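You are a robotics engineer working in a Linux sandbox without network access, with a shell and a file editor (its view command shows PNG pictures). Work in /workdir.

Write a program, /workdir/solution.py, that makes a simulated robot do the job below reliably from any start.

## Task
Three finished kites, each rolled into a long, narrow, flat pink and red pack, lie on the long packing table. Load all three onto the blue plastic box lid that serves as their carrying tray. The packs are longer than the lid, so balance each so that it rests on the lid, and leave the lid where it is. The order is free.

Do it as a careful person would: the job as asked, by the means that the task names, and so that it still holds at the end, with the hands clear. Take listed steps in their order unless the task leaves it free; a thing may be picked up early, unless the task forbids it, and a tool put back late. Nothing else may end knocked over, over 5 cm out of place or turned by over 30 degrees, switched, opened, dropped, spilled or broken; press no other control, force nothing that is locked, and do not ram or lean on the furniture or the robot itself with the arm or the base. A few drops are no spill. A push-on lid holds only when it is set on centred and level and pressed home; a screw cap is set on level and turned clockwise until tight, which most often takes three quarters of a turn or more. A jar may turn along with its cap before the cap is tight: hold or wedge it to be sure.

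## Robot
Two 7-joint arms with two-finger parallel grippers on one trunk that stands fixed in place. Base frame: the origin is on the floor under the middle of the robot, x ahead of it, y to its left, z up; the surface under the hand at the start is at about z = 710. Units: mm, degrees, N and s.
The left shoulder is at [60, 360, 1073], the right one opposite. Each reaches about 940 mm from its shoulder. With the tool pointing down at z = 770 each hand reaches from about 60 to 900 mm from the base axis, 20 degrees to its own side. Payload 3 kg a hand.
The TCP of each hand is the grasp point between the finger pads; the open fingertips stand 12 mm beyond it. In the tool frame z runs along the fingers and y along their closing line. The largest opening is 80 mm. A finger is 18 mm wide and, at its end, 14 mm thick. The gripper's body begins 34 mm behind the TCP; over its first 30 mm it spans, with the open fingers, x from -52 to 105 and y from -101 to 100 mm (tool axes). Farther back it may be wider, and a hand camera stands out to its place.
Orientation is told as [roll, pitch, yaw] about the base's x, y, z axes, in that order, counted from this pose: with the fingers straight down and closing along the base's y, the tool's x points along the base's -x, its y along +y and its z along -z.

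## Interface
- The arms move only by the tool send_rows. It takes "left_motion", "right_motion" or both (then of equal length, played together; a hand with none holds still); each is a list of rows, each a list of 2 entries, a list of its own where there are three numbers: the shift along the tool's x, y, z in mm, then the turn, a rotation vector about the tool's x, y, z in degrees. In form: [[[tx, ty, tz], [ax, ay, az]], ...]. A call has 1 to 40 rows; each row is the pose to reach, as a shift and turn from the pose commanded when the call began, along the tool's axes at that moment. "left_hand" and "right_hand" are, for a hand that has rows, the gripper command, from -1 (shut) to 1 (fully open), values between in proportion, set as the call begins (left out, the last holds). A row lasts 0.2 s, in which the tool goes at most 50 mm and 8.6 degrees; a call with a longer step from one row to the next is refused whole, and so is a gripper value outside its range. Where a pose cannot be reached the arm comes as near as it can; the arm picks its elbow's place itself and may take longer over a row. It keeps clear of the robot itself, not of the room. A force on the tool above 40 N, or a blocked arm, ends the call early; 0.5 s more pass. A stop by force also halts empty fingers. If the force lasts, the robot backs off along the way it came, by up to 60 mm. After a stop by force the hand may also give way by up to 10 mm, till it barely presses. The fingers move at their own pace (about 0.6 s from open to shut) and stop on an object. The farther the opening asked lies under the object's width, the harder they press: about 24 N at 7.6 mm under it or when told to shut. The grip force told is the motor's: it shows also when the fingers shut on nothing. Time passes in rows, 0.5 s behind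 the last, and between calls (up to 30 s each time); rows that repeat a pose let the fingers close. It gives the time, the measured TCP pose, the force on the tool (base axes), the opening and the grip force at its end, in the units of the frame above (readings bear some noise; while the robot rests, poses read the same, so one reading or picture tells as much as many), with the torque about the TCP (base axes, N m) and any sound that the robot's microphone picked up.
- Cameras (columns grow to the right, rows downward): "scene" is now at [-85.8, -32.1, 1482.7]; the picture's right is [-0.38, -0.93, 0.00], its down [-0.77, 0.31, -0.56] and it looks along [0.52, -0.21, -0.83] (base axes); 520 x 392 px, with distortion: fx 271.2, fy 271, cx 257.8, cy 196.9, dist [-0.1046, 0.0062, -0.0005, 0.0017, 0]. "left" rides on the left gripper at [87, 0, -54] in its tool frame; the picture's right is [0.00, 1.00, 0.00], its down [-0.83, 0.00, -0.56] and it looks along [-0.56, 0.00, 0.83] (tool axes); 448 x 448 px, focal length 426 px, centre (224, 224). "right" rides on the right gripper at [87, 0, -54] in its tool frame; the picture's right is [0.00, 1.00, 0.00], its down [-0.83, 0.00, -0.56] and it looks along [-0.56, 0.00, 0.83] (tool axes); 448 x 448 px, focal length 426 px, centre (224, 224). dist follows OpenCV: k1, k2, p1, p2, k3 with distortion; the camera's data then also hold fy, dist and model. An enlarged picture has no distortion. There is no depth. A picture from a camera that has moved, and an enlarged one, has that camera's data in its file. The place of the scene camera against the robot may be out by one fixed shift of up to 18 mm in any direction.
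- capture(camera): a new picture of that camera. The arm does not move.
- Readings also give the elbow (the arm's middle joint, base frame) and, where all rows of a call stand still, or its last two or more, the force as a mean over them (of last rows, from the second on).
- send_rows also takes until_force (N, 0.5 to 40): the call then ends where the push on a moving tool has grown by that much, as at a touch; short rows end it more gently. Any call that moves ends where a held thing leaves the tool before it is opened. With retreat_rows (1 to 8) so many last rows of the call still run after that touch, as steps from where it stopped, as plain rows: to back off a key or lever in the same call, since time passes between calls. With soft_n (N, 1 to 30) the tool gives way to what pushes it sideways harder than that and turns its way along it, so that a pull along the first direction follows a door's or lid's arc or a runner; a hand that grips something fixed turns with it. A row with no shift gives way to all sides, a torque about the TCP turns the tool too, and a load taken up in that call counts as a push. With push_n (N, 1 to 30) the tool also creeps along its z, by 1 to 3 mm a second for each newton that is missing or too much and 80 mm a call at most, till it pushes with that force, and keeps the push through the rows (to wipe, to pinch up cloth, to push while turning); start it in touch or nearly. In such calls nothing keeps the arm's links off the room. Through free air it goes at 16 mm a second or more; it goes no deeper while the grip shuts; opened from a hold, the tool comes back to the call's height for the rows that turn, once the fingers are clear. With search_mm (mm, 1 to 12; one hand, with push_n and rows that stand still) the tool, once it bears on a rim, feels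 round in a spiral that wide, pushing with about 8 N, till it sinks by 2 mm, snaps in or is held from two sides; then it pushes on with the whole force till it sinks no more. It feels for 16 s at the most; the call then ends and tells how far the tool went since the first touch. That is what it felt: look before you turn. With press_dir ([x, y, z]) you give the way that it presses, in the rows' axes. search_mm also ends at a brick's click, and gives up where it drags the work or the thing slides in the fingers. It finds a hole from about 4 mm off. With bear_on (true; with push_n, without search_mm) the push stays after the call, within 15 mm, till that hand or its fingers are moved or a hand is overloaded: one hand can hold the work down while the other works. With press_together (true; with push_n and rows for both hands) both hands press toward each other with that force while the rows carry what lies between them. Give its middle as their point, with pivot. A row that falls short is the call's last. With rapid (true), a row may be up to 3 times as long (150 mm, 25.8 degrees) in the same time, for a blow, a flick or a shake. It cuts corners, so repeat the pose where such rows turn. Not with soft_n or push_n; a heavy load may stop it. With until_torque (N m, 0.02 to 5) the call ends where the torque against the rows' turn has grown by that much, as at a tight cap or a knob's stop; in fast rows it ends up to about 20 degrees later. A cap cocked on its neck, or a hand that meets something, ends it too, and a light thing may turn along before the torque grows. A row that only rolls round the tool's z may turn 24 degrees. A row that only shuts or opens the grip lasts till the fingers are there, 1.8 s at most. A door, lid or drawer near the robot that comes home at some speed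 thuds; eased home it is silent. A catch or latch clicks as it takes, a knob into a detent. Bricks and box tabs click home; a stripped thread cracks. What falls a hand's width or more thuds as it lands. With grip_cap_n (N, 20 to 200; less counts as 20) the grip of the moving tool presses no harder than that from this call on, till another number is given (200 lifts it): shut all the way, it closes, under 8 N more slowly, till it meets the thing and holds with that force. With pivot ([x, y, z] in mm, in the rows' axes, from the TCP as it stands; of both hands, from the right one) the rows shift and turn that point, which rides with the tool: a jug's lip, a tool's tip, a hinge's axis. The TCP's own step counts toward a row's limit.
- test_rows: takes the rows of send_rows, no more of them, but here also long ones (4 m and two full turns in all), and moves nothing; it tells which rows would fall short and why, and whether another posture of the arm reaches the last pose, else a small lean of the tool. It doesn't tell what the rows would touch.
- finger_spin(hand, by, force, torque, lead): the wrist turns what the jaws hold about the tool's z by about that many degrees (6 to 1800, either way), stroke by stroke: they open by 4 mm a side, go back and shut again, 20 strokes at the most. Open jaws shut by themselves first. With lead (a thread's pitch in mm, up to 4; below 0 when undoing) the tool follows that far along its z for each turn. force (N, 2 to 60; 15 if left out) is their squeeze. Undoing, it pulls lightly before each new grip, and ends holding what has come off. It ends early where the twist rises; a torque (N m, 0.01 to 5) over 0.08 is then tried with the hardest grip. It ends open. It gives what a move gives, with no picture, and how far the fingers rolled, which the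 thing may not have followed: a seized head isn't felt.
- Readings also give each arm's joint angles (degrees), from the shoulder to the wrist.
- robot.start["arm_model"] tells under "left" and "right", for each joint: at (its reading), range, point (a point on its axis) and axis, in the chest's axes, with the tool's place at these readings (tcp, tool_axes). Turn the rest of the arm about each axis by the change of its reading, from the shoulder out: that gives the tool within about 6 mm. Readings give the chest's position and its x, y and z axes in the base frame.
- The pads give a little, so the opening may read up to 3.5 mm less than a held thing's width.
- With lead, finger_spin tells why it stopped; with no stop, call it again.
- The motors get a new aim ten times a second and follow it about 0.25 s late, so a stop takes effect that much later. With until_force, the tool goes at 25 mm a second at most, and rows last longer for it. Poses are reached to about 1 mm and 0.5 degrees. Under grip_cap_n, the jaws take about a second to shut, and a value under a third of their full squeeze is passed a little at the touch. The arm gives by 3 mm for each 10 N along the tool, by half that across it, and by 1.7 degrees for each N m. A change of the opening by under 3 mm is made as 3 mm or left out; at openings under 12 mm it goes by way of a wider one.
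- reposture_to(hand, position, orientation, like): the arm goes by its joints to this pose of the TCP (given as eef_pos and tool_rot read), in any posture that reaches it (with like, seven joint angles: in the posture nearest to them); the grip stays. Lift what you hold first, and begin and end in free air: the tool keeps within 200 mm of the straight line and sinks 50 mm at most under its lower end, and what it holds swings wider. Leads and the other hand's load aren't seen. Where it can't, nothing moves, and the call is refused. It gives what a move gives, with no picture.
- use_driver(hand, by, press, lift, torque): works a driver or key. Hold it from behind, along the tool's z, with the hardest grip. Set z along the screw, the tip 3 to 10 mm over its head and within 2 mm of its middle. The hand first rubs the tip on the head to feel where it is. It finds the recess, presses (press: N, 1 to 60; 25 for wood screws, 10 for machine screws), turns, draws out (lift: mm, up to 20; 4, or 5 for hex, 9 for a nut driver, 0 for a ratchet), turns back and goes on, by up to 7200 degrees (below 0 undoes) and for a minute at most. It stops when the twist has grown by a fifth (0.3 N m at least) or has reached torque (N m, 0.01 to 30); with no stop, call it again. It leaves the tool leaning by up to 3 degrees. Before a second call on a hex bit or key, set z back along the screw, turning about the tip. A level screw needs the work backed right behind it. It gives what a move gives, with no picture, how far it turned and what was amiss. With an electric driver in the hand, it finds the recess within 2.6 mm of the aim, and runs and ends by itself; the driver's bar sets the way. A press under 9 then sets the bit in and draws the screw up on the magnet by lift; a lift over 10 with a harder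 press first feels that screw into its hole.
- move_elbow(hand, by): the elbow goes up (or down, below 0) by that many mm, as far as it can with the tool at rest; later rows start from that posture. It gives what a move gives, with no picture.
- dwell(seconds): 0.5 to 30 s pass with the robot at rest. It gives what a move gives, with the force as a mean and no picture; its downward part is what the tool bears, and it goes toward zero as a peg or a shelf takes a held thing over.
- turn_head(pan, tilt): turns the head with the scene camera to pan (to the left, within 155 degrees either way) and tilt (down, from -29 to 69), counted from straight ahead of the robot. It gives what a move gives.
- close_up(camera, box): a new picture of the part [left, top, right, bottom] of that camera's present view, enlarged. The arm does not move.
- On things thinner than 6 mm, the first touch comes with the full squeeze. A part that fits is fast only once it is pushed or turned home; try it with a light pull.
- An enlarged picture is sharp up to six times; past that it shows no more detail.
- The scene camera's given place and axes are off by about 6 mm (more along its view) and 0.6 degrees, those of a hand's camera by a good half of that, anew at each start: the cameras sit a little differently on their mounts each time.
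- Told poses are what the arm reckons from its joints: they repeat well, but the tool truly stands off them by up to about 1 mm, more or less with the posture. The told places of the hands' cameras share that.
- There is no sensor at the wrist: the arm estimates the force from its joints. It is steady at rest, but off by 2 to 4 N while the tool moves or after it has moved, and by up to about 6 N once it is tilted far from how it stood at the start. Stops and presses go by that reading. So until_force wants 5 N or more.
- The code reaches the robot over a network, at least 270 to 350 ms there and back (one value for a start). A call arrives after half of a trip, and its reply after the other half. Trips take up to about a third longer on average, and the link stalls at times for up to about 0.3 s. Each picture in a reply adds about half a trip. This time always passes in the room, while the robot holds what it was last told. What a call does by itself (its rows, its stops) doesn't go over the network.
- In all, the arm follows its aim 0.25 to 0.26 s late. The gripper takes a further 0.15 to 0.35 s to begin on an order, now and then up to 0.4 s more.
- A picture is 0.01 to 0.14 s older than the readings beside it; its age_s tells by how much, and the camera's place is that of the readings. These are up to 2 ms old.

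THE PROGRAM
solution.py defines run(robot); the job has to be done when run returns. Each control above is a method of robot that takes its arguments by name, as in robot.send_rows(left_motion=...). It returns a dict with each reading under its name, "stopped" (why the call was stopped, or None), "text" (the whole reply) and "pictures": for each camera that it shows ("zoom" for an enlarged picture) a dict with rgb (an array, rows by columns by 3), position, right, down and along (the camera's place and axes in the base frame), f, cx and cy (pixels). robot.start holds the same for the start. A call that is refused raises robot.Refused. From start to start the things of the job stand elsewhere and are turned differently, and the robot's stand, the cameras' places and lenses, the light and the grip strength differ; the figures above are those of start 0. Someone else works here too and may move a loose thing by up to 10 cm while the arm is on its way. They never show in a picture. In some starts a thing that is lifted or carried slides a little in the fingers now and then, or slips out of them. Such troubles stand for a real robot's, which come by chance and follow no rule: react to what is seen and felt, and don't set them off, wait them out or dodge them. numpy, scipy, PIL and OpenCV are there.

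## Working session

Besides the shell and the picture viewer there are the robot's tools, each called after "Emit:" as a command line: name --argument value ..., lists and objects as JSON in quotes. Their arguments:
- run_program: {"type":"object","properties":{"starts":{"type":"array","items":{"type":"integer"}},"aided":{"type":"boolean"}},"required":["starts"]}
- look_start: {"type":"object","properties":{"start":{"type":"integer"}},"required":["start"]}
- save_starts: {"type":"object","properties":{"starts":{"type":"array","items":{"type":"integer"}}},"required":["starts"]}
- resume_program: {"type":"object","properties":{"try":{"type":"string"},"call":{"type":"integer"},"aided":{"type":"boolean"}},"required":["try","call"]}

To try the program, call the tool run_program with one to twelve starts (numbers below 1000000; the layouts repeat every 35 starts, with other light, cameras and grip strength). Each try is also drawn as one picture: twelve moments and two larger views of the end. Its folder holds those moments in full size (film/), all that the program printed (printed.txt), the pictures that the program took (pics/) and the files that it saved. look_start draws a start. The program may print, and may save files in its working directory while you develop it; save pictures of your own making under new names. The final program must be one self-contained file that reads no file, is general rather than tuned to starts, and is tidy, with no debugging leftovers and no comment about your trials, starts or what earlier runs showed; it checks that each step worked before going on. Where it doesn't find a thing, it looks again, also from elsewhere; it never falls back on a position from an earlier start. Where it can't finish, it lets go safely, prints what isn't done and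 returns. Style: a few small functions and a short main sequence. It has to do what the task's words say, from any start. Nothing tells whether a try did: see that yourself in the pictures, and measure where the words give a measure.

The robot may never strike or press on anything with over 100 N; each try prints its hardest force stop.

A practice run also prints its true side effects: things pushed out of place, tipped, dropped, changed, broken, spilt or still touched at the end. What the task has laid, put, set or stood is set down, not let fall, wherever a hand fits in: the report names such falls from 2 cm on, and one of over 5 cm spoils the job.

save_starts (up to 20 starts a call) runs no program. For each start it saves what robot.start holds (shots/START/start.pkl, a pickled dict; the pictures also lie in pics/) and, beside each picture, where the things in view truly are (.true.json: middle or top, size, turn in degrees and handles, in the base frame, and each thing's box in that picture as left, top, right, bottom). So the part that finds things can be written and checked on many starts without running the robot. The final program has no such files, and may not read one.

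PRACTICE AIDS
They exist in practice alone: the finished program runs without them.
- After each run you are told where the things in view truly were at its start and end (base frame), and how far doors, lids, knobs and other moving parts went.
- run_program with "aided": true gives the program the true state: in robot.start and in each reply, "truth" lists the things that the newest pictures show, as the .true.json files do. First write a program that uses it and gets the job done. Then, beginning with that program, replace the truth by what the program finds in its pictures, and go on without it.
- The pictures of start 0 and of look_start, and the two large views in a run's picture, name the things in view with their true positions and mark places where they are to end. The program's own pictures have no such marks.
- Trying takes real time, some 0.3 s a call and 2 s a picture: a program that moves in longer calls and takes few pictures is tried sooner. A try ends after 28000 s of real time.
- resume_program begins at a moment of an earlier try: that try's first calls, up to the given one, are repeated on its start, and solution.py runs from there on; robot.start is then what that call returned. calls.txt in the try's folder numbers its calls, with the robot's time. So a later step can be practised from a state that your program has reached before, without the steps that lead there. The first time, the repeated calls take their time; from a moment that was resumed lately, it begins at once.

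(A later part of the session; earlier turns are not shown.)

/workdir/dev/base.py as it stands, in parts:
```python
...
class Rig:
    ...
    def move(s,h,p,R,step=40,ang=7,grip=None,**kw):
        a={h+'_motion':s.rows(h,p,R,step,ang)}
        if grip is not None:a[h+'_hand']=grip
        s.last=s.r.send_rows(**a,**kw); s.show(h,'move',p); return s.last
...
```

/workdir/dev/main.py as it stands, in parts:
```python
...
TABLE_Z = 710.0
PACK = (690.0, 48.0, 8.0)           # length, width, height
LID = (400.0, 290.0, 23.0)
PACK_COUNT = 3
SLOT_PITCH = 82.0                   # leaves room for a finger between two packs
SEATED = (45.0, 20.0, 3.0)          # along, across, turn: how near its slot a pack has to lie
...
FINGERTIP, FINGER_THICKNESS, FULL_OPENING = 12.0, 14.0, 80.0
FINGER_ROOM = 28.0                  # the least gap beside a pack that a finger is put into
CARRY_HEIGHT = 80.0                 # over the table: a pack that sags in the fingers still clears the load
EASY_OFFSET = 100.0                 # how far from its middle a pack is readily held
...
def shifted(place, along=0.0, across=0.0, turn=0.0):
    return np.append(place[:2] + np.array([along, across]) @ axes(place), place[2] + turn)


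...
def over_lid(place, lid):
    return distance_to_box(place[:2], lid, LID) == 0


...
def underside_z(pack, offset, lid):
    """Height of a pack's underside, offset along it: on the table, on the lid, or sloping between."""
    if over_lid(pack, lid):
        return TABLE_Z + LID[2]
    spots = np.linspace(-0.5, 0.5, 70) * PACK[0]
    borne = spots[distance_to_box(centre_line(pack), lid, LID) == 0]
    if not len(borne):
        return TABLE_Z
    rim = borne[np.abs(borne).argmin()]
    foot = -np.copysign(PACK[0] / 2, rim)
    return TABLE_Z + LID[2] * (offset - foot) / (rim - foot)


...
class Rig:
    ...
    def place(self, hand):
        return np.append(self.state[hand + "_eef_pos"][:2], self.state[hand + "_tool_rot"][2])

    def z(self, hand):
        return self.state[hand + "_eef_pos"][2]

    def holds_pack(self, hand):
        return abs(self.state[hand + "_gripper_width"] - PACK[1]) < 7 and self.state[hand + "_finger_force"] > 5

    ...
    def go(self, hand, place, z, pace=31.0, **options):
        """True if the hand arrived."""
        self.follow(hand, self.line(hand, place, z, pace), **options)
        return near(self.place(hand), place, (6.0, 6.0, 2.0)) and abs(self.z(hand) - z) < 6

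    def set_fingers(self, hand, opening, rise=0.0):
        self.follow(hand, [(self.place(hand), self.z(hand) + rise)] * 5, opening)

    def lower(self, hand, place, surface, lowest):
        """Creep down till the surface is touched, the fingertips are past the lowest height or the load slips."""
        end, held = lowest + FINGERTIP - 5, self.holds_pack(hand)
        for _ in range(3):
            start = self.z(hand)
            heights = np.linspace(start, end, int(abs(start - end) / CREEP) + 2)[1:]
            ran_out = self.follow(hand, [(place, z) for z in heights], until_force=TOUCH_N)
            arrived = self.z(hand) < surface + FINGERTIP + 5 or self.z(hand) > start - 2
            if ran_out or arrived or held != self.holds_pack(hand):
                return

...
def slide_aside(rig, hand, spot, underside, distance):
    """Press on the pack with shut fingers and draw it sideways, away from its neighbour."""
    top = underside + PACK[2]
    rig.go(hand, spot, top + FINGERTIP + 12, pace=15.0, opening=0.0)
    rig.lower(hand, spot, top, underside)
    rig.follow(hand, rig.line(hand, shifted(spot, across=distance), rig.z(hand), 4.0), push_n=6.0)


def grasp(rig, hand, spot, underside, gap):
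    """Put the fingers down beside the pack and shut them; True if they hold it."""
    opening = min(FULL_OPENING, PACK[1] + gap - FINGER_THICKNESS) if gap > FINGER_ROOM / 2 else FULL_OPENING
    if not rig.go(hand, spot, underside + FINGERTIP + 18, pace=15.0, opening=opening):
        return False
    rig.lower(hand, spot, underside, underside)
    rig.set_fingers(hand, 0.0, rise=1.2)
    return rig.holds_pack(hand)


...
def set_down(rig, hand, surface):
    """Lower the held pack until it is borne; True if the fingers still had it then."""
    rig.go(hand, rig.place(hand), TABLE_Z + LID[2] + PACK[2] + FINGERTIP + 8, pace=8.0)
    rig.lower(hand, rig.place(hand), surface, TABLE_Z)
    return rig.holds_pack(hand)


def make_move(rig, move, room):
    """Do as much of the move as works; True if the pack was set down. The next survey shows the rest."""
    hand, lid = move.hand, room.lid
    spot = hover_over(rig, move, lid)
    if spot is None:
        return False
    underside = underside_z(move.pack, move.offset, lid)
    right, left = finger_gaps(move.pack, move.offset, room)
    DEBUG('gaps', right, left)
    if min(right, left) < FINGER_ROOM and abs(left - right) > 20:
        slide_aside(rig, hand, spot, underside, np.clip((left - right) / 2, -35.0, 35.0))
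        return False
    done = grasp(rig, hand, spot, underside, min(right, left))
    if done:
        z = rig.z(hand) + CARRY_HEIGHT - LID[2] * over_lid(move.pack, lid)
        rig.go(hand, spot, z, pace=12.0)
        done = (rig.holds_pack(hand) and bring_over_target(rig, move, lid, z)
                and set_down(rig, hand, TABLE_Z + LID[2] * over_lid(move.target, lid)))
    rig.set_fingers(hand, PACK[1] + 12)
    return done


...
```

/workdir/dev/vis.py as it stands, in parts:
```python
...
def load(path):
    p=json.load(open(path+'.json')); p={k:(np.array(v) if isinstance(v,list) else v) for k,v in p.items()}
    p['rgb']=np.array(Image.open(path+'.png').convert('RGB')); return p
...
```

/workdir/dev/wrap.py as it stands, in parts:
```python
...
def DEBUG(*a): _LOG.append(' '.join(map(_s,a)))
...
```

Emit:
run_program --starts '[8,9,10,11,12,14,15,16]' --aided true

```text
start 8: the program ran to its end; ended at 149 s after 57 calls; force stops 0; side effects: none; picture: runs/009_start8/film.png
truly, at the start (base frame, mm): packed kite middle [776.0, -8.0, 714.0], turned -97.0 degrees; box lid middle [548.0, -422.0, 722.0], turned 159.0 degrees; packed kite middle [600.0, 120.0, 714.0], turned 90.0 degrees; packed kite middle [603.0, 221.0, 714.0], turned 90.0 degrees; wide taped tail middle [399.0, 305.0, 710.0], its own corners [[537.0, 262.0, 710.0], [543.0, 308.0, 710.0], [261.0, 348.0, 710.0], [255.0, 302.0, 710.0]], 100% lying open; taped tail middle [375.0, 363.0, 710.0], its own corners [[495.0, 440.0, 710.0], [483.0, 457.0, 710.0], [254.0, 286.0, 710.0], [267.0, 269.0, 710.0]], 100% lying open; taped tail middle [372.0, 387.0, 710.0], its own corners [[459.0, 273.0, 710.0], [304.0, 513.0, 710.0], [286.0, 502.0, 710.0], [441.0, 262.0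, 710.0]], 100% lying open; curled ribbon middle [443.0, 440.0, 715.0], its own corners [[537.0, 452.0, 732.0], [509.0, 484.0, 716.0], [337.0, 416.0, 713.0], [341.0, 395.0, 710.0]], 100% lying open; pack of seal bags middle [595.0, 416.0, 716.0], turned 133.0 degrees; curled ribbon middle [479.0, 448.0, 710.0], its own corners [[423.0, 361.0, 710.0], [548.0, 529.0, 710.0], [445.0, 437.0, 710.0], [404.0, 371.0, 710.0]], 100% lying open; curled ribbon middle [418.0, 448.0, 714.0], its own corners [[456.0, 375.0, 712.0], [433.0, 514.0, 724.0], [404.0, 526.0, 711.0], [392.0, 407.0, 711.0]], 100% lying open; curled ribbon middle [579.0, 443.0, 723.0], its own corners [[601.0, 397.0, 722.0], [610.0, 457.0, 726.0], [537.0, 486.0, 721.0], [576.0, 401.0, 724.0]], 100% lying open; curled ribbon middle [430.0, 460.0, 710.0], its own corners [[435.0, 435.0, 710.0], [522.0, 532.0, 710.0], [319.0, 444.0, 710.0], [316.0, 423.0, 710.0]], 100% lying open; curled ribbon middle [554.0, 471.0, 719.0], its own corners [[522.0, 375.0, 710.0], [622.0, 550.0, 713.0], [535.0, 476.0, 722.0], [502.0, 379.0, 710.0]], 100% lying open; curled ribbon middle [416.0, 479.0, 710.0], its own corners [[380.0, 379.0, 711.0], [489.0, 559.0, 710.0], [398.0, 483.0, 710.0], [360.0, 385.0, 711.0]], 100% lying open; curled ribbon middle [409.0, 495.0, 711.0], its own corners [[386.0, 388.0, 710.0], [487.0, 586.0, 711.0], [377.0, 485.0, 710.0], [366.0, 383.0, 713.0]], 100% lying open
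truly, at the end (base frame, mm): packed kite middle [537.0, -502.0, 737.0], turned -111.0 degrees; box lid middle [548.0, -422.0, 722.0], turned 159.0 degrees; packed kite middle [562.0, -423.0, 737.0], turned 68.0 degrees; packed kite middle [591.0, -350.0, 737.0], turned 69.0 degrees
truly, parts that move: tape reel turns from 0 (shut) to 360 (open) degrees: 0 at the start, 0 to 0 on the way, 0 at the end
Done: all three packs lie balanced on the lid.

start 9: the program ran to its end; ended at 148 s after 57 calls; force stops 0; side effects: none; picture: runs/009_start9/film.png
truly, at the start (base frame, mm): packed kite middle [597.0, 70.0, 714.0], turned 87.0 degrees; box lid middle [509.0, -254.0, 722.0], turned 46.0 degrees; packed kite middle [761.0, 178.0, 714.0], turned -94.0 degrees; packed kite middle [703.0, 271.0, 714.0], turned 90.0 degrees; wide taped tail middle [499.0, 355.0, 710.0], its own corners [[637.0, 312.0, 710.0], [643.0, 357.0, 710.0], [361.0, 398.0, 710.0], [355.0, 352.0, 710.0]], 100% lying open; taped tail middle [475.0, 413.0, 710.0], its own corners [[595.0, 490.0, 710.0], [583.0, 507.0, 710.0], [354.0, 336.0, 710.0], [367.0, 319.0, 710.0]], 100% lying open; taped tail middle [473.0, 437.0, 710.0], its own corners [[559.0, 323.0, 710.0], [404.0, 563.0, 710.0], [387.0, 552.0, 710.0], [541.0, 311.0, 710.0]], 100% lying open; curled ribbon middle [543.0, 490.0, 715.0], its own corners [[637.0, 502.0, 732.0], [609.0, 534.0, 716.0], [437.0, 466.0, 713.0], [441.0, 445.0, 710.0]], 100% lying open; curled ribbon middle [519.0, 498.0, 714.0], its own corners [[556.0, 425.0, 712.0], [533.0, 564.0, 724.0], [504.0, 576.0, 711.0], [492.0, 457.0, 711.0]], 100% lying open; curled ribbon middle [530.0, 510.0, 710.0], its own corners [[535.0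, 485.0, 710.0], [623.0, 582.0, 710.0], [419.0, 494.0, 710.0], [417.0, 473.0, 710.0]], 100% lying open; curled ribbon middle [579.0, 498.0, 710.0], its own corners [[523.0, 411.0, 710.0], [648.0, 579.0, 710.0], [545.0, 487.0, 710.0], [504.0, 421.0, 710.0]], 100% lying open; curled ribbon middle [517.0, 529.0, 710.0], its own corners [[480.0, 429.0, 711.0], [589.0, 608.0, 710.0], [498.0, 533.0, 710.0], [460.0, 435.0, 711.0]], 100% lying open; pack of seal bags middle [696.0, 466.0, 716.0], turned 133.0 degrees; curled ribbon middle [509.0, 545.0, 711.0], its own corners [[486.0, 438.0, 710.0], [588.0, 636.0, 711.0], [477.0, 534.0, 710.0], [466.0, 433.0, 713.0]], 100% lying open; curled ribbon middle [511.0, 546.0, 711.0], its own corners [[592.0, 455.0, 710.0], [512.0, 581.0, 711.0], [416.0, 619.0, 710.0], [553.0, 471.0, 711.0]], 100% lying open; curled ribbon middle [680.0, 493.0, 723.0], its own corners [[701.0, 446.0, 722.0], [711.0, 507.0, 726.0], [637.0, 536.0, 721.0], [676.0, 451.0, 724.0]], 100% lying open
truly, at the end (base frame, mm): packed kite middle [569.0, -311.0, 737.0], turned 136.0 degrees; box lid middle [509.0, -254.0, 722.0], turned 46.0 degrees; packed kite middle [514.0, -256.0, 737.0], turned -44.0 degrees; packed kite middle [454.0, -197.0, 737.0], turned 137.0 degrees
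truly, parts that move: tape reel turns from 0 (shut) to 360 (open) degrees: 0 at the start, 0 to 0 on the way, 0 at the end
Done: all three packs lie balanced on the lid.

start 10: the program ran to its end; ended at 189 s after 72 calls; force stops 0; side effects: none; picture: runs/009_start10/film.png
truly, at the start (base frame, mm): packed kite middle [826.0, 72.0, 714.0], turned -92.0 degrees; box lid middle [566.0, -225.0, 722.0], turned 80.0 degrees; packed kite middle [650.0, 170.0, 714.0], turned 90.0 degrees; packed kite middle [653.0, 271.0, 714.0], turned 90.0 degrees; wide taped tail middle [449.0, 355.0, 710.0], its own corners [[587.0, 312.0, 710.0], [593.0, 357.0, 710.0], [311.0, 398.0, 710.0], [305.0, 352.0, 710.0]], 100% lying open; taped tail middle [425.0, 413.0, 710.0], its own corners [[545.0, 490.0, 710.0], [533.0, 507.0, 710.0], [304.0, 336.0, 710.0], [317.0, 319.0, 710.0]], 100% lying open; taped tail middle [423.0, 437.0, 710.0], its own corners [[509.0, 323.0, 710.0], [354.0, 563.0, 710.0], [337.0, 552.0, 710.0], [491.0, 311.0, 710.0]], 100% lying open; curled ribbon middle [493.0, 490.0, 715.0], its own corners [[587.0, 502.0, 732.0], [559.0, 534.0, 716.0], [387.0, 466.0, 713.0], [391.0, 445.0, 710.0]], 100% lying open; curled ribbon middle [469.0, 498.0, 714.0], its own corners [[506.0, 425.0, 712.0], [483.0, 564.0, 724.0], [454.0, 576.0, 711.0], [442.0, 457.0, 711.0]], 100% lying open; curled ribbon middle [529.0, 498.0, 710.0], its own corners [[473.0, 411.0, 710.0], [598.0, 579.0, 710.0], [495.0, 487.0, 710.0], [454.0, 421.0, 710.0]], 100% lying open; pack of seal bags middle [646.0, 466.0, 716.0], turned 133.0 degrees; curled ribbon middle [480.0, 510.0, 710.0], its own corners [[485.0, 485.0, 710.0], [573.0, 582.0, 710.0], [369.0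, 494.0, 710.0], [367.0, 473.0, 710.0]], 100% lying open; curled ribbon middle [630.0, 493.0, 723.0], its own corners [[651.0, 446.0, 722.0], [661.0, 507.0, 726.0], [587.0, 536.0, 721.0], [626.0, 451.0, 724.0]], 100% lying open; curled ribbon middle [467.0, 529.0, 710.0], its own corners [[430.0, 429.0, 711.0], [539.0, 608.0, 710.0], [448.0, 533.0, 710.0], [410.0, 435.0, 711.0]], 100% lying open; curled ribbon middle [604.0, 521.0, 719.0], its own corners [[573.0, 425.0, 710.0], [672.0, 600.0, 713.0], [585.0, 526.0, 722.0], [552.0, 429.0, 710.0]], 100% lying open; curled ribbon middle [459.0, 545.0, 711.0], its own corners [[436.0, 438.0, 710.0], [538.0, 636.0, 711.0], [427.0, 534.0, 710.0], [416.0, 433.0, 713.0]], 100% lying open
truly, at the end (base frame, mm): packed kite middle [646.0, -258.0, 737.0], turned -11.0 degrees; box lid middle [566.0, -225.0, 722.0], turned 80.0 degrees; packed kite middle [565.0, -242.0, 737.0], turned 169.0 degrees; packed kite middle [483.0, -226.0, 737.0], turned 170.0 degrees
truly, parts that move: tape reel turns from 0 (shut) to 360 (open) degrees: 0 at the start, 0 to 0 on the way, 0 at the end
Done: all three packs lie balanced on the lid.

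start 11: the program ran to its end; ended at 239 s after 92 calls; force stops 0; side effects: none; picture: runs/009_start11/film.png
truly, at the start (base frame, mm): packed kite middle [594.0, -41.0, 714.0], turned 85.0 degrees; box lid middle [585.0, -428.0, 722.0], turned -47.0 degrees; packed kite middle [593.0, 102.0, 714.0], turned 92.0 degrees; packed kite middle [653.0, 221.0, 714.0], turned 90.0 degrees; wide taped tail middle [449.0, 305.0, 710.0], its own corners [[587.0, 262.0, 710.0], [593.0, 307.0, 710.0], [311.0, 348.0, 710.0], [305.0, 302.0, 710.0]], 100% lying open; taped tail middle [425.0, 363.0, 710.0], its own corners [[545.0, 440.0, 710.0], [533.0, 457.0, 710.0], [304.0, 286.0, 710.0], [317.0, 269.0, 710.0]], 100% lying open; taped tail middle [423.0, 387.0, 710.0], its own corners [[509.0, 273.0, 710.0], [354.0, 513.0, 710.0], [337.0, 502.0, 710.0], [491.0, 261.0, 710.0]], 100% lying open; pack of seal bags middle [646.0, 416.0, 716.0], turned 133.0 degrees; curled ribbon middle [630.0, 443.0, 723.0], its own corners [[651.0, 396.0, 722.0], [661.0, 457.0, 726.0], [587.0, 486.0, 721.0], [626.0, 401.0, 724.0]], 100% lying open; curled ribbon middle [493.0, 440.0, 715.0], its own corners [[587.0, 452.0, 732.0], [559.0, 484.0, 716.0], [387.0, 416.0, 713.0], [391.0, 395.0, 710.0]], 100% lying open; curled ribbon middle [529.0, 448.0, 710.0], its own corners [[473.0, 361.0, 710.0], [598.0, 529.0, 710.0], [495.0, 437.0, 710.0], [454.0, 371.0, 710.0]], 100% lying open; curled ribbon middle [469.0, 448.0, 714.0], its own corners [[506.0, 375.0, 712.0], [483.0, 514.0, 724.0], [454.0, 526.0, 711.0], [442.0, 407.0, 711.0]], 100% lying open; curled ribbon middle [604.0, 471.0, 719.0], its own corners [[573.0, 375.0, 710.0], [672.0, 550.0, 713.0], [585.0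, 476.0, 722.0], [552.0, 379.0, 710.0]], 100% lying open; curled ribbon middle [480.0, 460.0, 710.0], its own corners [[485.0, 435.0, 710.0], [573.0, 532.0, 710.0], [369.0, 444.0, 710.0], [367.0, 423.0, 710.0]], 100% lying open; curled ribbon middle [467.0, 479.0, 710.0], its own corners [[430.0, 379.0, 711.0], [539.0, 558.0, 710.0], [448.0, 483.0, 710.0], [410.0, 385.0, 711.0]], 100% lying open; wide pack of sealing strips middle [867.0, 312.0, 713.0], its own corners [[1001.0, 292.0, 711.0], [999.0, 338.0, 711.0], [734.0, 332.0, 711.0], [736.0, 286.0, 711.0]], 100% lying open
truly, at the end (base frame, mm): packed kite middle [526.0, -480.0, 737.0], turned 42.0 degrees; box lid middle [585.0, -428.0, 722.0], turned -47.0 degrees; packed kite middle [585.0, -425.0, 737.0], turned 43.0 degrees; packed kite middle [648.0, -370.0, 737.0], turned 43.0 degrees
Done: all three packs lie balanced on the lid.

start 12: the program ran to its end; ended at 174 s after 68 calls; force stops 0; side effects: none; picture: runs/009_start12/film.png
truly, at the start (base frame, mm): packed kite middle [650.0, 20.0, 714.0], turned 90.0 degrees; box lid middle [525.0, -260.0, 722.0], turned 174.0 degrees; packed kite middle [708.0, 130.0, 714.0], turned 85.0 degrees; packed kite middle [653.0, 221.0, 714.0], turned 90.0 degrees; wide taped tail middle [449.0, 305.0, 710.0], its own corners [[587.0, 262.0, 710.0], [593.0, 308.0, 710.0], [311.0, 348.0, 710.0], [305.0, 302.0, 710.0]], 100% lying open; taped tail middle [425.0, 363.0, 710.0], its own corners [[545.0, 440.0, 710.0], [533.0, 457.0, 710.0], [304.0, 286.0, 710.0], [317.0, 269.0, 710.0]], 100% lying open; taped tail middle [422.0, 388.0, 710.0], its own corners [[509.0, 273.0, 710.0], [354.0, 513.0, 710.0], [336.0, 502.0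, 710.0], [491.0, 262.0, 710.0]], 100% lying open; curled ribbon middle [493.0, 440.0, 715.0], its own corners [[587.0, 452.0, 732.0], [559.0, 484.0, 716.0], [387.0, 416.0, 713.0], [391.0, 395.0, 710.0]], 100% lying open; curled ribbon middle [468.0, 448.0, 714.0], its own corners [[506.0, 375.0, 712.0], [483.0, 514.0, 724.0], [454.0, 526.0, 711.0], [442.0, 407.0, 711.0]], 100% lying open; curled ribbon middle [529.0, 448.0, 710.0], its own corners [[473.0, 361.0, 710.0], [598.0, 529.0, 710.0], [495.0, 437.0, 710.0], [454.0, 371.0, 710.0]], 100% lying open; curled ribbon middle [480.0, 460.0, 710.0], its own corners [[485.0, 435.0, 710.0], [572.0, 532.0, 710.0], [369.0, 444.0, 710.0], [366.0, 423.0, 710.0]], 100% lying open; pack of seal bags middle [645.0, 416.0, 716.0], turned 133.0 degrees; curled ribbon middle [629.0, 443.0, 723.0], its own corners [[651.0, 397.0, 722.0], [660.0, 457.0, 726.0], [587.0, 486.0, 721.0], [626.0, 401.0, 724.0]], 100% lying open; curled ribbon middle [604.0, 471.0, 719.0], its own corners [[572.0, 375.0, 710.0], [672.0, 550.0, 713.0], [585.0, 476.0, 722.0], [552.0, 379.0, 710.0]], 100% lying open; curled ribbon middle [466.0, 479.0, 710.0], its own corners [[430.0, 379.0, 711.0], [539.0, 559.0, 710.0], [448.0, 483.0, 710.0], [410.0, 385.0, 711.0]], 100% lying open; curled ribbon middle [459.0, 495.0, 711.0], its own corners [[436.0, 388.0, 710.0], [537.0, 586.0, 711.0], [427.0, 485.0, 710.0], [416.0, 383.0, 713.0]], 100% lying open
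truly, at the end (base frame, mm): packed kite middle [550.0, -349.0, 737.0], turned 83.0 degrees; box lid middle [525.0, -260.0, 722.0], turned 174.0 degrees; packed kite middle [558.0, -267.0, 737.0], turned 84.0 degrees; packed kite middle [571.0, -186.0, 737.0], turned 83.0 degrees
Done: all three packs lie balanced on the lid.

start 14: the program ran to its end; ended at 264 s after 100 calls; force stops 0; side effects: none; picture: runs/009_start14/film.png
truly, at the start (base frame, mm): packed kite middle [700.0, 70.0, 714.0], turned 90.0 degrees; box lid middle [691.0, -266.0, 722.0], turned -4.0 degrees; packed kite middle [700.0, 170.0, 714.0], turned 90.0 degrees; packed kite middle [703.0, 271.0, 714.0], turned 90.0 degrees; wide taped tail middle [499.0, 355.0, 710.0], its own corners [[637.0, 312.0, 710.0], [643.0, 358.0, 710.0], [361.0, 398.0, 710.0], [355.0, 352.0, 710.0]], 100% lying open; taped tail middle [475.0, 413.0, 710.0], its own corners [[595.0, 490.0, 710.0], [582.0, 507.0, 710.0], [354.0, 336.0, 710.0], [367.0, 319.0, 710.0]], 100% lying open; taped tail middle [472.0, 438.0, 710.0], its own corners [[559.0, 323.0, 710.0], [404.0, 563.0, 710.0], [386.0, 552.0, 710.0], [541.0, 312.0, 710.0]], 100% lying open; curled ribbon middle [543.0, 490.0, 715.0], its own corners [[637.0, 502.0, 732.0], [609.0, 534.0, 716.0], [437.0, 466.0, 713.0], [441.0, 445.0, 710.0]], 100% lying open; curled ribbon middle [518.0, 498.0, 714.0], its own corners [[556.0, 425.0, 712.0], [533.0, 564.0, 724.0], [504.0, 576.0, 711.0], [492.0, 457.0, 711.0]], 100% lying open; curled ribbon middle [529.0, 510.0, 710.0], its own corners [[535.0, 485.0, 710.0], [622.0, 582.0, 710.0], [419.0, 494.0, 710.0], [416.0, 473.0, 710.0]], 100% lying open; curled ribbon middle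 [579.0, 498.0, 710.0], its own corners [[523.0, 411.0, 710.0], [648.0, 579.0, 710.0], [545.0, 487.0, 710.0], [504.0, 421.0, 710.0]], 100% lying open; curled ribbon middle [516.0, 529.0, 710.0], its own corners [[480.0, 429.0, 711.0], [588.0, 609.0, 710.0], [498.0, 533.0, 710.0], [460.0, 435.0, 711.0]], 100% lying open; pack of seal bags middle [695.0, 466.0, 716.0], turned 133.0 degrees; curled ribbon middle [509.0, 545.0, 711.0], its own corners [[486.0, 438.0, 710.0], [587.0, 636.0, 711.0], [477.0, 535.0, 710.0], [466.0, 433.0, 713.0]], 100% lying open; curled ribbon middle [510.0, 546.0, 711.0], its own corners [[592.0, 456.0, 710.0], [512.0, 581.0, 711.0], [416.0, 619.0, 710.0], [553.0, 471.0, 711.0]], 100% lying open; curled ribbon middle [679.0, 493.0, 723.0], its own corners [[701.0, 447.0, 722.0], [710.0, 507.0, 726.0], [637.0, 536.0, 721.0], [676.0, 451.0, 724.0]], 100% lying open
truly, at the end (base frame, mm): packed kite middle [691.0, -346.0, 737.0], turned 87.0 degrees; box lid middle [691.0, -266.0, 722.0], turned -4.0 degrees; packed kite middle [696.0, -265.0, 737.0], turned 85.0 degrees; packed kite middle [701.0, -183.0, 737.0], turned 87.0 degrees
Done: all three packs lie balanced on the lid.

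start 15: the program ran to its end; ended at 188 s after 72 calls; force stops 0; side effects: none; picture: runs/009_start15/film.png
truly, at the start (base frame, mm): packed kite middle [702.0, 18.0, 714.0], turned 92.0 degrees; box lid middle [843.0, -203.0, 722.0], turned -179.0 degrees; packed kite middle [650.0, 120.0, 714.0], turned 90.0 degrees; packed kite middle [653.0, 221.0, 714.0], turned 90.0 degrees; pack of seal bags middle [645.0, 416.0, 716.0], turned 133.0 degrees; curled ribbon middle [629.0, 443.0, 723.0], its own corners [[651.0, 397.0, 722.0], [660.0, 457.0, 726.0], [587.0, 486.0, 721.0], [626.0, 401.0, 724.0]], 100% lying open; wide taped tail middle [449.0, 305.0, 710.0], its own corners [[587.0, 262.0, 710.0], [593.0, 308.0, 710.0], [311.0, 348.0, 710.0], [305.0, 302.0, 710.0]], 100% lying open; curled ribbon middle [604.0, 471.0, 719.0], its own corners [[572.0, 375.0, 710.0], [672.0, 550.0, 713.0], [585.0, 476.0, 722.0], [552.0, 379.0, 710.0]], 100% lying open; curled ribbon middle [529.0, 448.0, 710.0], its own corners [[473.0, 361.0, 710.0], [598.0, 529.0, 710.0], [495.0, 437.0, 710.0], [454.0, 371.0, 710.0]], 100% lying open; wide rainbow ribbon middle [782.0, 424.0, 713.0], its own corners [[820.0, 269.0, 712.0], [781.0, 586.0, 710.0], [748.0, 583.0, 710.0], [783.0, 283.0, 716.0]], 100% lying open; curled ribbon middle [493.0, 440.0, 715.0], its own corners [[587.0, 452.0, 732.0], [559.0, 484.0, 716.0], [387.0, 416.0, 713.0], [391.0, 395.0, 710.0]], 100% lying open; taped tail middle [425.0, 363.0, 710.0], its own corners [[545.0, 440.0, 710.0], [533.0, 457.0, 710.0], [304.0, 286.0, 710.0], [317.0, 269.0, 710.0]], 100% lying open; wide pack of sealing strips middle [867.0, 312.0, 713.0], its own corners [[1000.0, 293.0, 711.0], [999.0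, 339.0, 711.0], [734.0, 332.0, 711.0], [736.0, 286.0, 711.0]], 100% lying open; curled ribbon middle [468.0, 448.0, 714.0], its own corners [[506.0, 375.0, 712.0], [483.0, 514.0, 724.0], [454.0, 526.0, 711.0], [442.0, 407.0, 711.0]], 100% lying open; taped tail middle [422.0, 388.0, 710.0], its own corners [[509.0, 273.0, 710.0], [354.0, 513.0, 710.0], [336.0, 502.0, 710.0], [491.0, 262.0, 710.0]], 100% lying open; curled ribbon middle [480.0, 460.0, 710.0], its own corners [[485.0, 435.0, 710.0], [572.0, 532.0, 710.0], [369.0, 444.0, 710.0], [366.0, 423.0, 710.0]], 100% lying open
truly, at the end (base frame, mm): packed kite middle [849.0, -285.0, 737.0], turned 90.0 degrees; box lid middle [843.0, -203.0, 722.0], turned -179.0 degrees; packed kite middle [854.0, -202.0, 737.0], turned 90.0 degrees; packed kite middle [844.0, -121.0, 737.0], turned 90.0 degrees
Done: all three packs lie balanced on the lid.

start 16: the program ran to its end; ended at 203 s after 82 calls; force stops 0; side effects: none; picture: runs/009_start16/film.png
truly, at the start (base frame, mm): packed kite middle [702.0, 0.0, 714.0], turned 88.0 degrees; box lid middle [635.0, -314.0, 722.0], turned -125.0 degrees; packed kite middle [600.0, 120.0, 714.0], turned 90.0 degrees; packed kite middle [576.0, 200.0, 714.0], turned -92.0 degrees; pack of seal bags middle [595.0, 416.0, 716.0], turned 133.0 degrees; curled ribbon middle [579.0, 443.0, 723.0], its own corners [[601.0, 397.0, 722.0], [610.0, 457.0, 726.0], [537.0, 486.0, 721.0], [576.0, 401.0, 724.0]], 100% lying open; curled ribbon middle [554.0, 471.0, 719.0], its own corners [[522.0, 375.0, 710.0], [622.0, 550.0, 713.0], [535.0, 476.0, 722.0], [502.0, 379.0, 710.0]], 100% lying open; wide taped tail middle [399.0, 305.0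, 710.0], its own corners [[537.0, 262.0, 710.0], [543.0, 308.0, 710.0], [261.0, 348.0, 710.0], [255.0, 302.0, 710.0]], 100% lying open; curled ribbon middle [479.0, 448.0, 710.0], its own corners [[423.0, 361.0, 710.0], [548.0, 529.0, 710.0], [445.0, 437.0, 710.0], [404.0, 371.0, 710.0]], 100% lying open; wide rainbow ribbon middle [732.0, 424.0, 713.0], its own corners [[770.0, 269.0, 712.0], [731.0, 586.0, 710.0], [698.0, 583.0, 710.0], [733.0, 283.0, 716.0]], 100% lying open; curled ribbon middle [443.0, 440.0, 715.0], its own corners [[537.0, 452.0, 732.0], [509.0, 484.0, 716.0], [337.0, 416.0, 713.0], [341.0, 395.0, 710.0]], 100% lying open; taped tail middle [375.0, 363.0, 710.0], its own corners [[495.0, 440.0, 710.0], [483.0, 457.0, 710.0], [254.0, 286.0, 710.0], [267.0, 269.0, 710.0]], 100% lying open; curled ribbon middle [418.0, 448.0, 714.0], its own corners [[456.0, 375.0, 712.0], [433.0, 514.0, 724.0], [404.0, 526.0, 711.0], [392.0, 407.0, 711.0]], 100% lying open; curled ribbon middle [430.0, 460.0, 710.0], its own corners [[435.0, 435.0, 710.0], [522.0, 532.0, 710.0], [319.0, 444.0, 710.0], [316.0, 423.0, 710.0]], 100% lying open; taped tail middle [372.0, 387.0, 710.0], its own corners [[459.0, 273.0, 710.0], [304.0, 513.0, 710.0], [286.0, 502.0, 710.0], [441.0, 262.0, 710.0]], 100% lying open; wide pack of sealing strips middle [817.0, 312.0, 713.0], its own corners [[950.0, 293.0, 711.0], [949.0, 339.0, 711.0], [684.0, 332.0, 711.0], [686.0, 286.0, 711.0]], 100% lying open
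truly, at the end (base frame, mm): packed kite middle [698.0, -350.0, 737.0], turned 145.0 degrees; box lid middle [630.0, -309.0, 722.0], turned -125.0 degrees; packed kite middle [634.0, -299.0, 737.0], turned 145.0 degrees; packed kite middle [566.0, -259.0, 737.0], turned -35.0 degrees
truly, parts that move: tape reel turns from 0 (shut) to 360 (open) degrees: 0 at the start, 0 to 0 on the way, 0 at the end
Done: all three packs lie balanced on the lid.
```

```bash
cd /workdir && python3 dev/rep.py 009
```

```text
===== 009_start8 Done: all three packs lie balanced on the lid.

  r-60 [775.6 1.5 -7.4]>[533.7 -500.4 -21.2] T722.4 T747.2 
  r0 [600.0 131.0 0.0]>[563.4 -423.9 -21.2] T722.4 <pitch 787-800> T746.9 
  r-70 [606.0 229.0 -0.2]>[593.0 -347.4 -21.2] T723.2 T747.9 
  end    TRUE p[537.0 -502.0 737.0 -21.0]733-741 b[548.0 -422.0 722.0 -21.0]710-733 p[562.0 -423.0 737.0 -22.0]733-741 p[591.0 -350.0 737.0 -21.0]733-741
===== 009_start9 Done: all three packs lie balanced on the lid.

  r0 [598.4 72.5 -3.2]>[570.2 -310.5 45.8] T722.3 T747.3 
  l20 [760.9 178.2 -4.7]>[511.4 -253.4 45.8] T722.4 T746.9 
  l0 [703.0 271.0 -0.4]>[452.6 -196.3 45.8] T722.6 T747.3 
  end    TRUE p[569.0 -311.0 737.0 46.0]733-741 b[509.0 -254.0 722.0 46.0]710-733 p[514.0 -256.0 737.0 46.0]733-741 p[454.0 -197.0 737.0 47.0]733-741
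===== 009_start10 Done: all three packs lie balanced on the lid.

  l-70 [826.1 73.1 -2.2]>[640.0 80.0 0.0] T722.3 <pitch 787-799> T723.4 
  r0 [644.0 81.0 -0.7]>[646.2 -254.1 79.0] T722.3 <pitch 788-800> T746.1 
  l40 [653.0 171.0 -0.4]>[565.7 -238.5 79.0] T722.0 T746.9 
  l0 [657.0 268.0 -0.4]>[485.2 -222.9 79.0] T722.1 T746.8 
  end    TRUE p[646.0 -258.0 737.0 79.0]733-741 b[566.0 -225.0 722.0 80.0]710-733 p[565.0 -242.0 737.0 79.0]733-741 p[483.0 -226.0 737.0 80.0]733-741
===== 009_start11 Done: all three packs lie balanced on the lid.

  r0 [585.8 -39.8 -5.5]>[520.2 -475.4 -47.5] T722.1 <pitch 784-797> T749.8 
  r0 [585.0 99.9 1.8]>[580.7 -420.0 -47.5] T722.0 <pitch 783-797> T751.2 T750.9 
  r-90 [646.0 213.0 -0.4]>[641.2 -364.7 -47.5] T722.5 #50 stopped in row 7 (right hand): the held thing left the tool 
  r-90 [642.9 214.7 -0.8]>[641.2 -364.7 -47.5] T722.4 #62 stopped in row 6 (right hand): the held thing left the tool 
  r-60 [644.4 181.2 -4.2]>[641.2 -364.7 -47.5] T721.8 #73 stopped in row 9 (right hand): the held thing left the tool 
  r-60 [638.5 183.6 -4.2]>[641.2 -364.7 -47.5] T722.2 T746.7 
  end    TRUE p[526.0 -480.0 737.0 -48.0]733-741 b[585.0 -428.0 722.0 -47.0]710-733 p[585.0 -425.0 737.0 -47.0]733-741 p[648.0 -370.0 737.0 -47.0]733-741
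===== 009_start12 Done: all three packs lie balanced on the lid.

  r0 [649.0 19.0 0.0]>[549.8 -348.9 -6.4] T722.4 T746.8 
  r-70 [706.4 128.7 -4.9]>[558.9 -267.4 -6.4] T722.3 #34 stopped in row 9 (right hand): the held thing left the tool 
  r-70 [701.2 126.1 -4.9]>[558.9 -267.4 -6.4] T722.2 <pitch 757-818> T748.7 
  l0 [651.0 217.0 -0.2]>[568.0 -186.0 -6.4] T722.5 T747.4 
  end    TRUE p[550.0 -349.0 737.0 -7.0]733-741 b[525.0 -260.0 722.0 -6.0]710-733 p[558.0 -267.0 737.0 -6.0]733-741 p[571.0 -186.0 737.0 -7.0]733-741
===== 009_start14 Done: all three packs lie balanced on the lid.

  r-20 [700.0 77.0 -0.2]>[689.0 -346.7 -4.3] T722.3 T747.1 
  l0 [698.0 178.0 -0.4]>[640.0 120.0 0.0] T722.6 T723.6 
  r0 [641.0 127.0 0.0]>[695.1 -264.9 -4.3] T722.5 <pitch 783-798> T750.9 T751.1 
  l0 [705.0 276.6 -0.8]>[600.0 160.0 0.0] T722.5 T723.3 
  r0 [603.0 166.0 0.2]>[701.2 -183.1 -4.3] T722.4 #81 stopped in row 7 (right hand): the held thing left the tool 
  r0 [616.0 102.1 -1.2]>[701.2 -183.1 -4.3] T722.5 T746.5 
  end    TRUE p[691.0 -346.0 737.0 -3.0]733-741 b[691.0 -266.0 722.0 -4.0]710-733 p[696.0 -265.0 737.0 -5.0]733-741 p[701.0 -183.0 737.0 -3.0]733-741
===== 009_start15 Done: all three packs lie balanced on the lid.

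  r-30 [697.7 23.7 2.4]>[845.6 -286.0 0.4] T722.5 <pitch 786-801> T746.8 
  r-50 [642.0 127.0 0.2]>[845.0 -204.0 0.4] T722.4 T747.0 
  l0 [645.0 228.0 0.0]>[600.0 220.0 0.0] T722.7 T723.7 
  r-70 [609.0 227.0 0.0]>[844.4 -122.0 0.4] T722.6 <pitch 787-800> T747.0 
  end    TRUE p[849.0 -285.0 737.0 0.0]733-741 b[843.0 -203.0 722.0 1.0]710-733 p[854.0 -202.0 737.0 0.0]733-741 p[844.0 -121.0 737.0 0.0]733-741
===== 009_start16 Done: all three packs lie balanced on the lid.

  r0 [699.7 4.4 -1.8]>[701.1 -356.5 55.2] T722.1 T751.4 T751.2 
  r0 [590.6 124.5 0.5]>[633.7 -309.8 55.2] T722.2 #36 stopped in row 6 (right hand): the held thing left the tool 
  r0 [597.5 83.6 6.2]>[633.7 -309.8 55.2] T722.1 <pitch 785-800> T749.4 
  r-10 [570.7 203.9 -1.2]>[566.3 -263.0 55.2] T722.1 #63 stopped in row 20 (right hand): the held thing left the tool 
  r0 [563.5 -174.5 46.4]>[566.3 -263.0 55.2] T741.9 <LID [630.0, -309.0, 722.0, 55.0]> 
  end    TRUE p[698.0 -350.0 737.0 55.0]733-741 b[630.0 -309.0 722.0 55.0]710-733 p[634.0 -299.0 737.0 55.0]733-741 p[566.0 -259.0 737.0 55.0]733-741
```

```bash
cd /workdir && python3 - <<'E'
s=open('dev/main.py').read()
def rep(a,b,n=1):
    global s
    assert s.count(a)==n,(a,s.count(a))
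    s=s.replace(a,b)
rep('''        """Creep down till the surface is touched, the fingertips are past the lowest height or the load slips."""
        end, held = lowest + FINGERTIP - 5, self.holds_pack(hand)
''','''        """Creep down till the surface is touched, the fingertips are at the lowest height or the load slips."""
        end, held = lowest + FINGERTIP, self.holds_pack(hand)
''')
rep('rig.lower(hand, spot, top, underside)','rig.lower(hand, spot, top, underside - 5)')
rep('''    rig.lower(hand, spot, underside, underside)
''','''    rig.lower(hand, spot, underside, underside if underside >= LID_TOP else underside - 5)
''')
rep('rig.lower(hand, rig.place(hand), surface, TABLE_Z)','rig.lower(hand, rig.place(hand), surface, TABLE_Z - 5)')
rep('PACK_COUNT = 3\n','LID_TOP = TABLE_Z + LID[2]\nPACK_COUNT = 3\n')
rep('        return TABLE_Z + LID[2]\n','        return LID_TOP\n')
rep('TABLE_Z + LID[2] + PACK[2] + FINGERTIP + 8','LID_TOP + PACK[2] + FINGERTIP + 8')
rep('CARRY_HEIGHT = 80.0                 # over the table: a pack that sags in the fingers still clears the load',
    'CARRY_Z, SAG = 788.0, 0.45          # a pack is carried higher by SAG for each mm that it is held off centre')
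rep('''        z = rig.z(hand) + CARRY_HEIGHT - LID[2] * over_lid(move.pack, lid)
''','''        z = CARRY_Z + SAG * abs(move.offset)
''')
rep('set_down(rig, hand, TABLE_Z + LID[2] * over_lid(move.target, lid))','set_down(rig, hand, underside_z(move.target, move.offset, lid))')
open('dev/main.py','w').write(s)
E
cat > dev/chaos.py <<'E'

# ---- development only: forced drops and false beliefs
_carry,_survey=carry,survey
_C={}
def carry(rig,hand,target,offset,z):
    if _C['drops']>0 and _C['rng'].random()<0.6:
        _C['drops']-=1; g=_C['rng']
        f=g.uniform(0.45,1.1); a=rig.place(hand); b=shifted(target,offset)
        p=a+f*(b-a); p[2]+=g.uniform(-12,12)
        rig.go(hand,p,z,pace=20.0); rig.set_fingers(hand,60.0); DEBUG(' #0 x elb [0] DROP%.2f'%f)
        return False
    return _carry(rig,hand,target,offset,z)
_run2=run
def run(robot):
    _C['rng']=np.random.default_rng(int(abs(robot.start['left_eef_pos'][0])*10)+SEED); _C['drops']=3
    _run2(robot)
SEED=1
E
cat dev/main.py dev/wrap.py dev/chaos.py > solution.py; python3 -c "import solution"
python3 - <<'E'
import glob,re,json
for d in sorted(glob.glob('/workdir/runs/00[789]*')):
    s=int(d.split('start')[-1]); T=json.load(open(f'/workdir/shots/{s}/pics/000_scene.true.json'))['things']
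    a=sorted(tuple(t['centre'][:2]) for t in T if t['name'] in('packed kite','box lid'))
    l=[l for l in open(d+'/log.txt') if 'TRUE' in l][0]
    b=sorted(tuple(map(float,m.split()[:2])) for m in re.findall(r'\[(.*?)\]',l))
    if len(a)!=len(b) or max(abs(x-y) for p,q in zip(a,b) for x,y in zip(p,q))>3: print(s,a,b)
E
```

```text
(no output)
```

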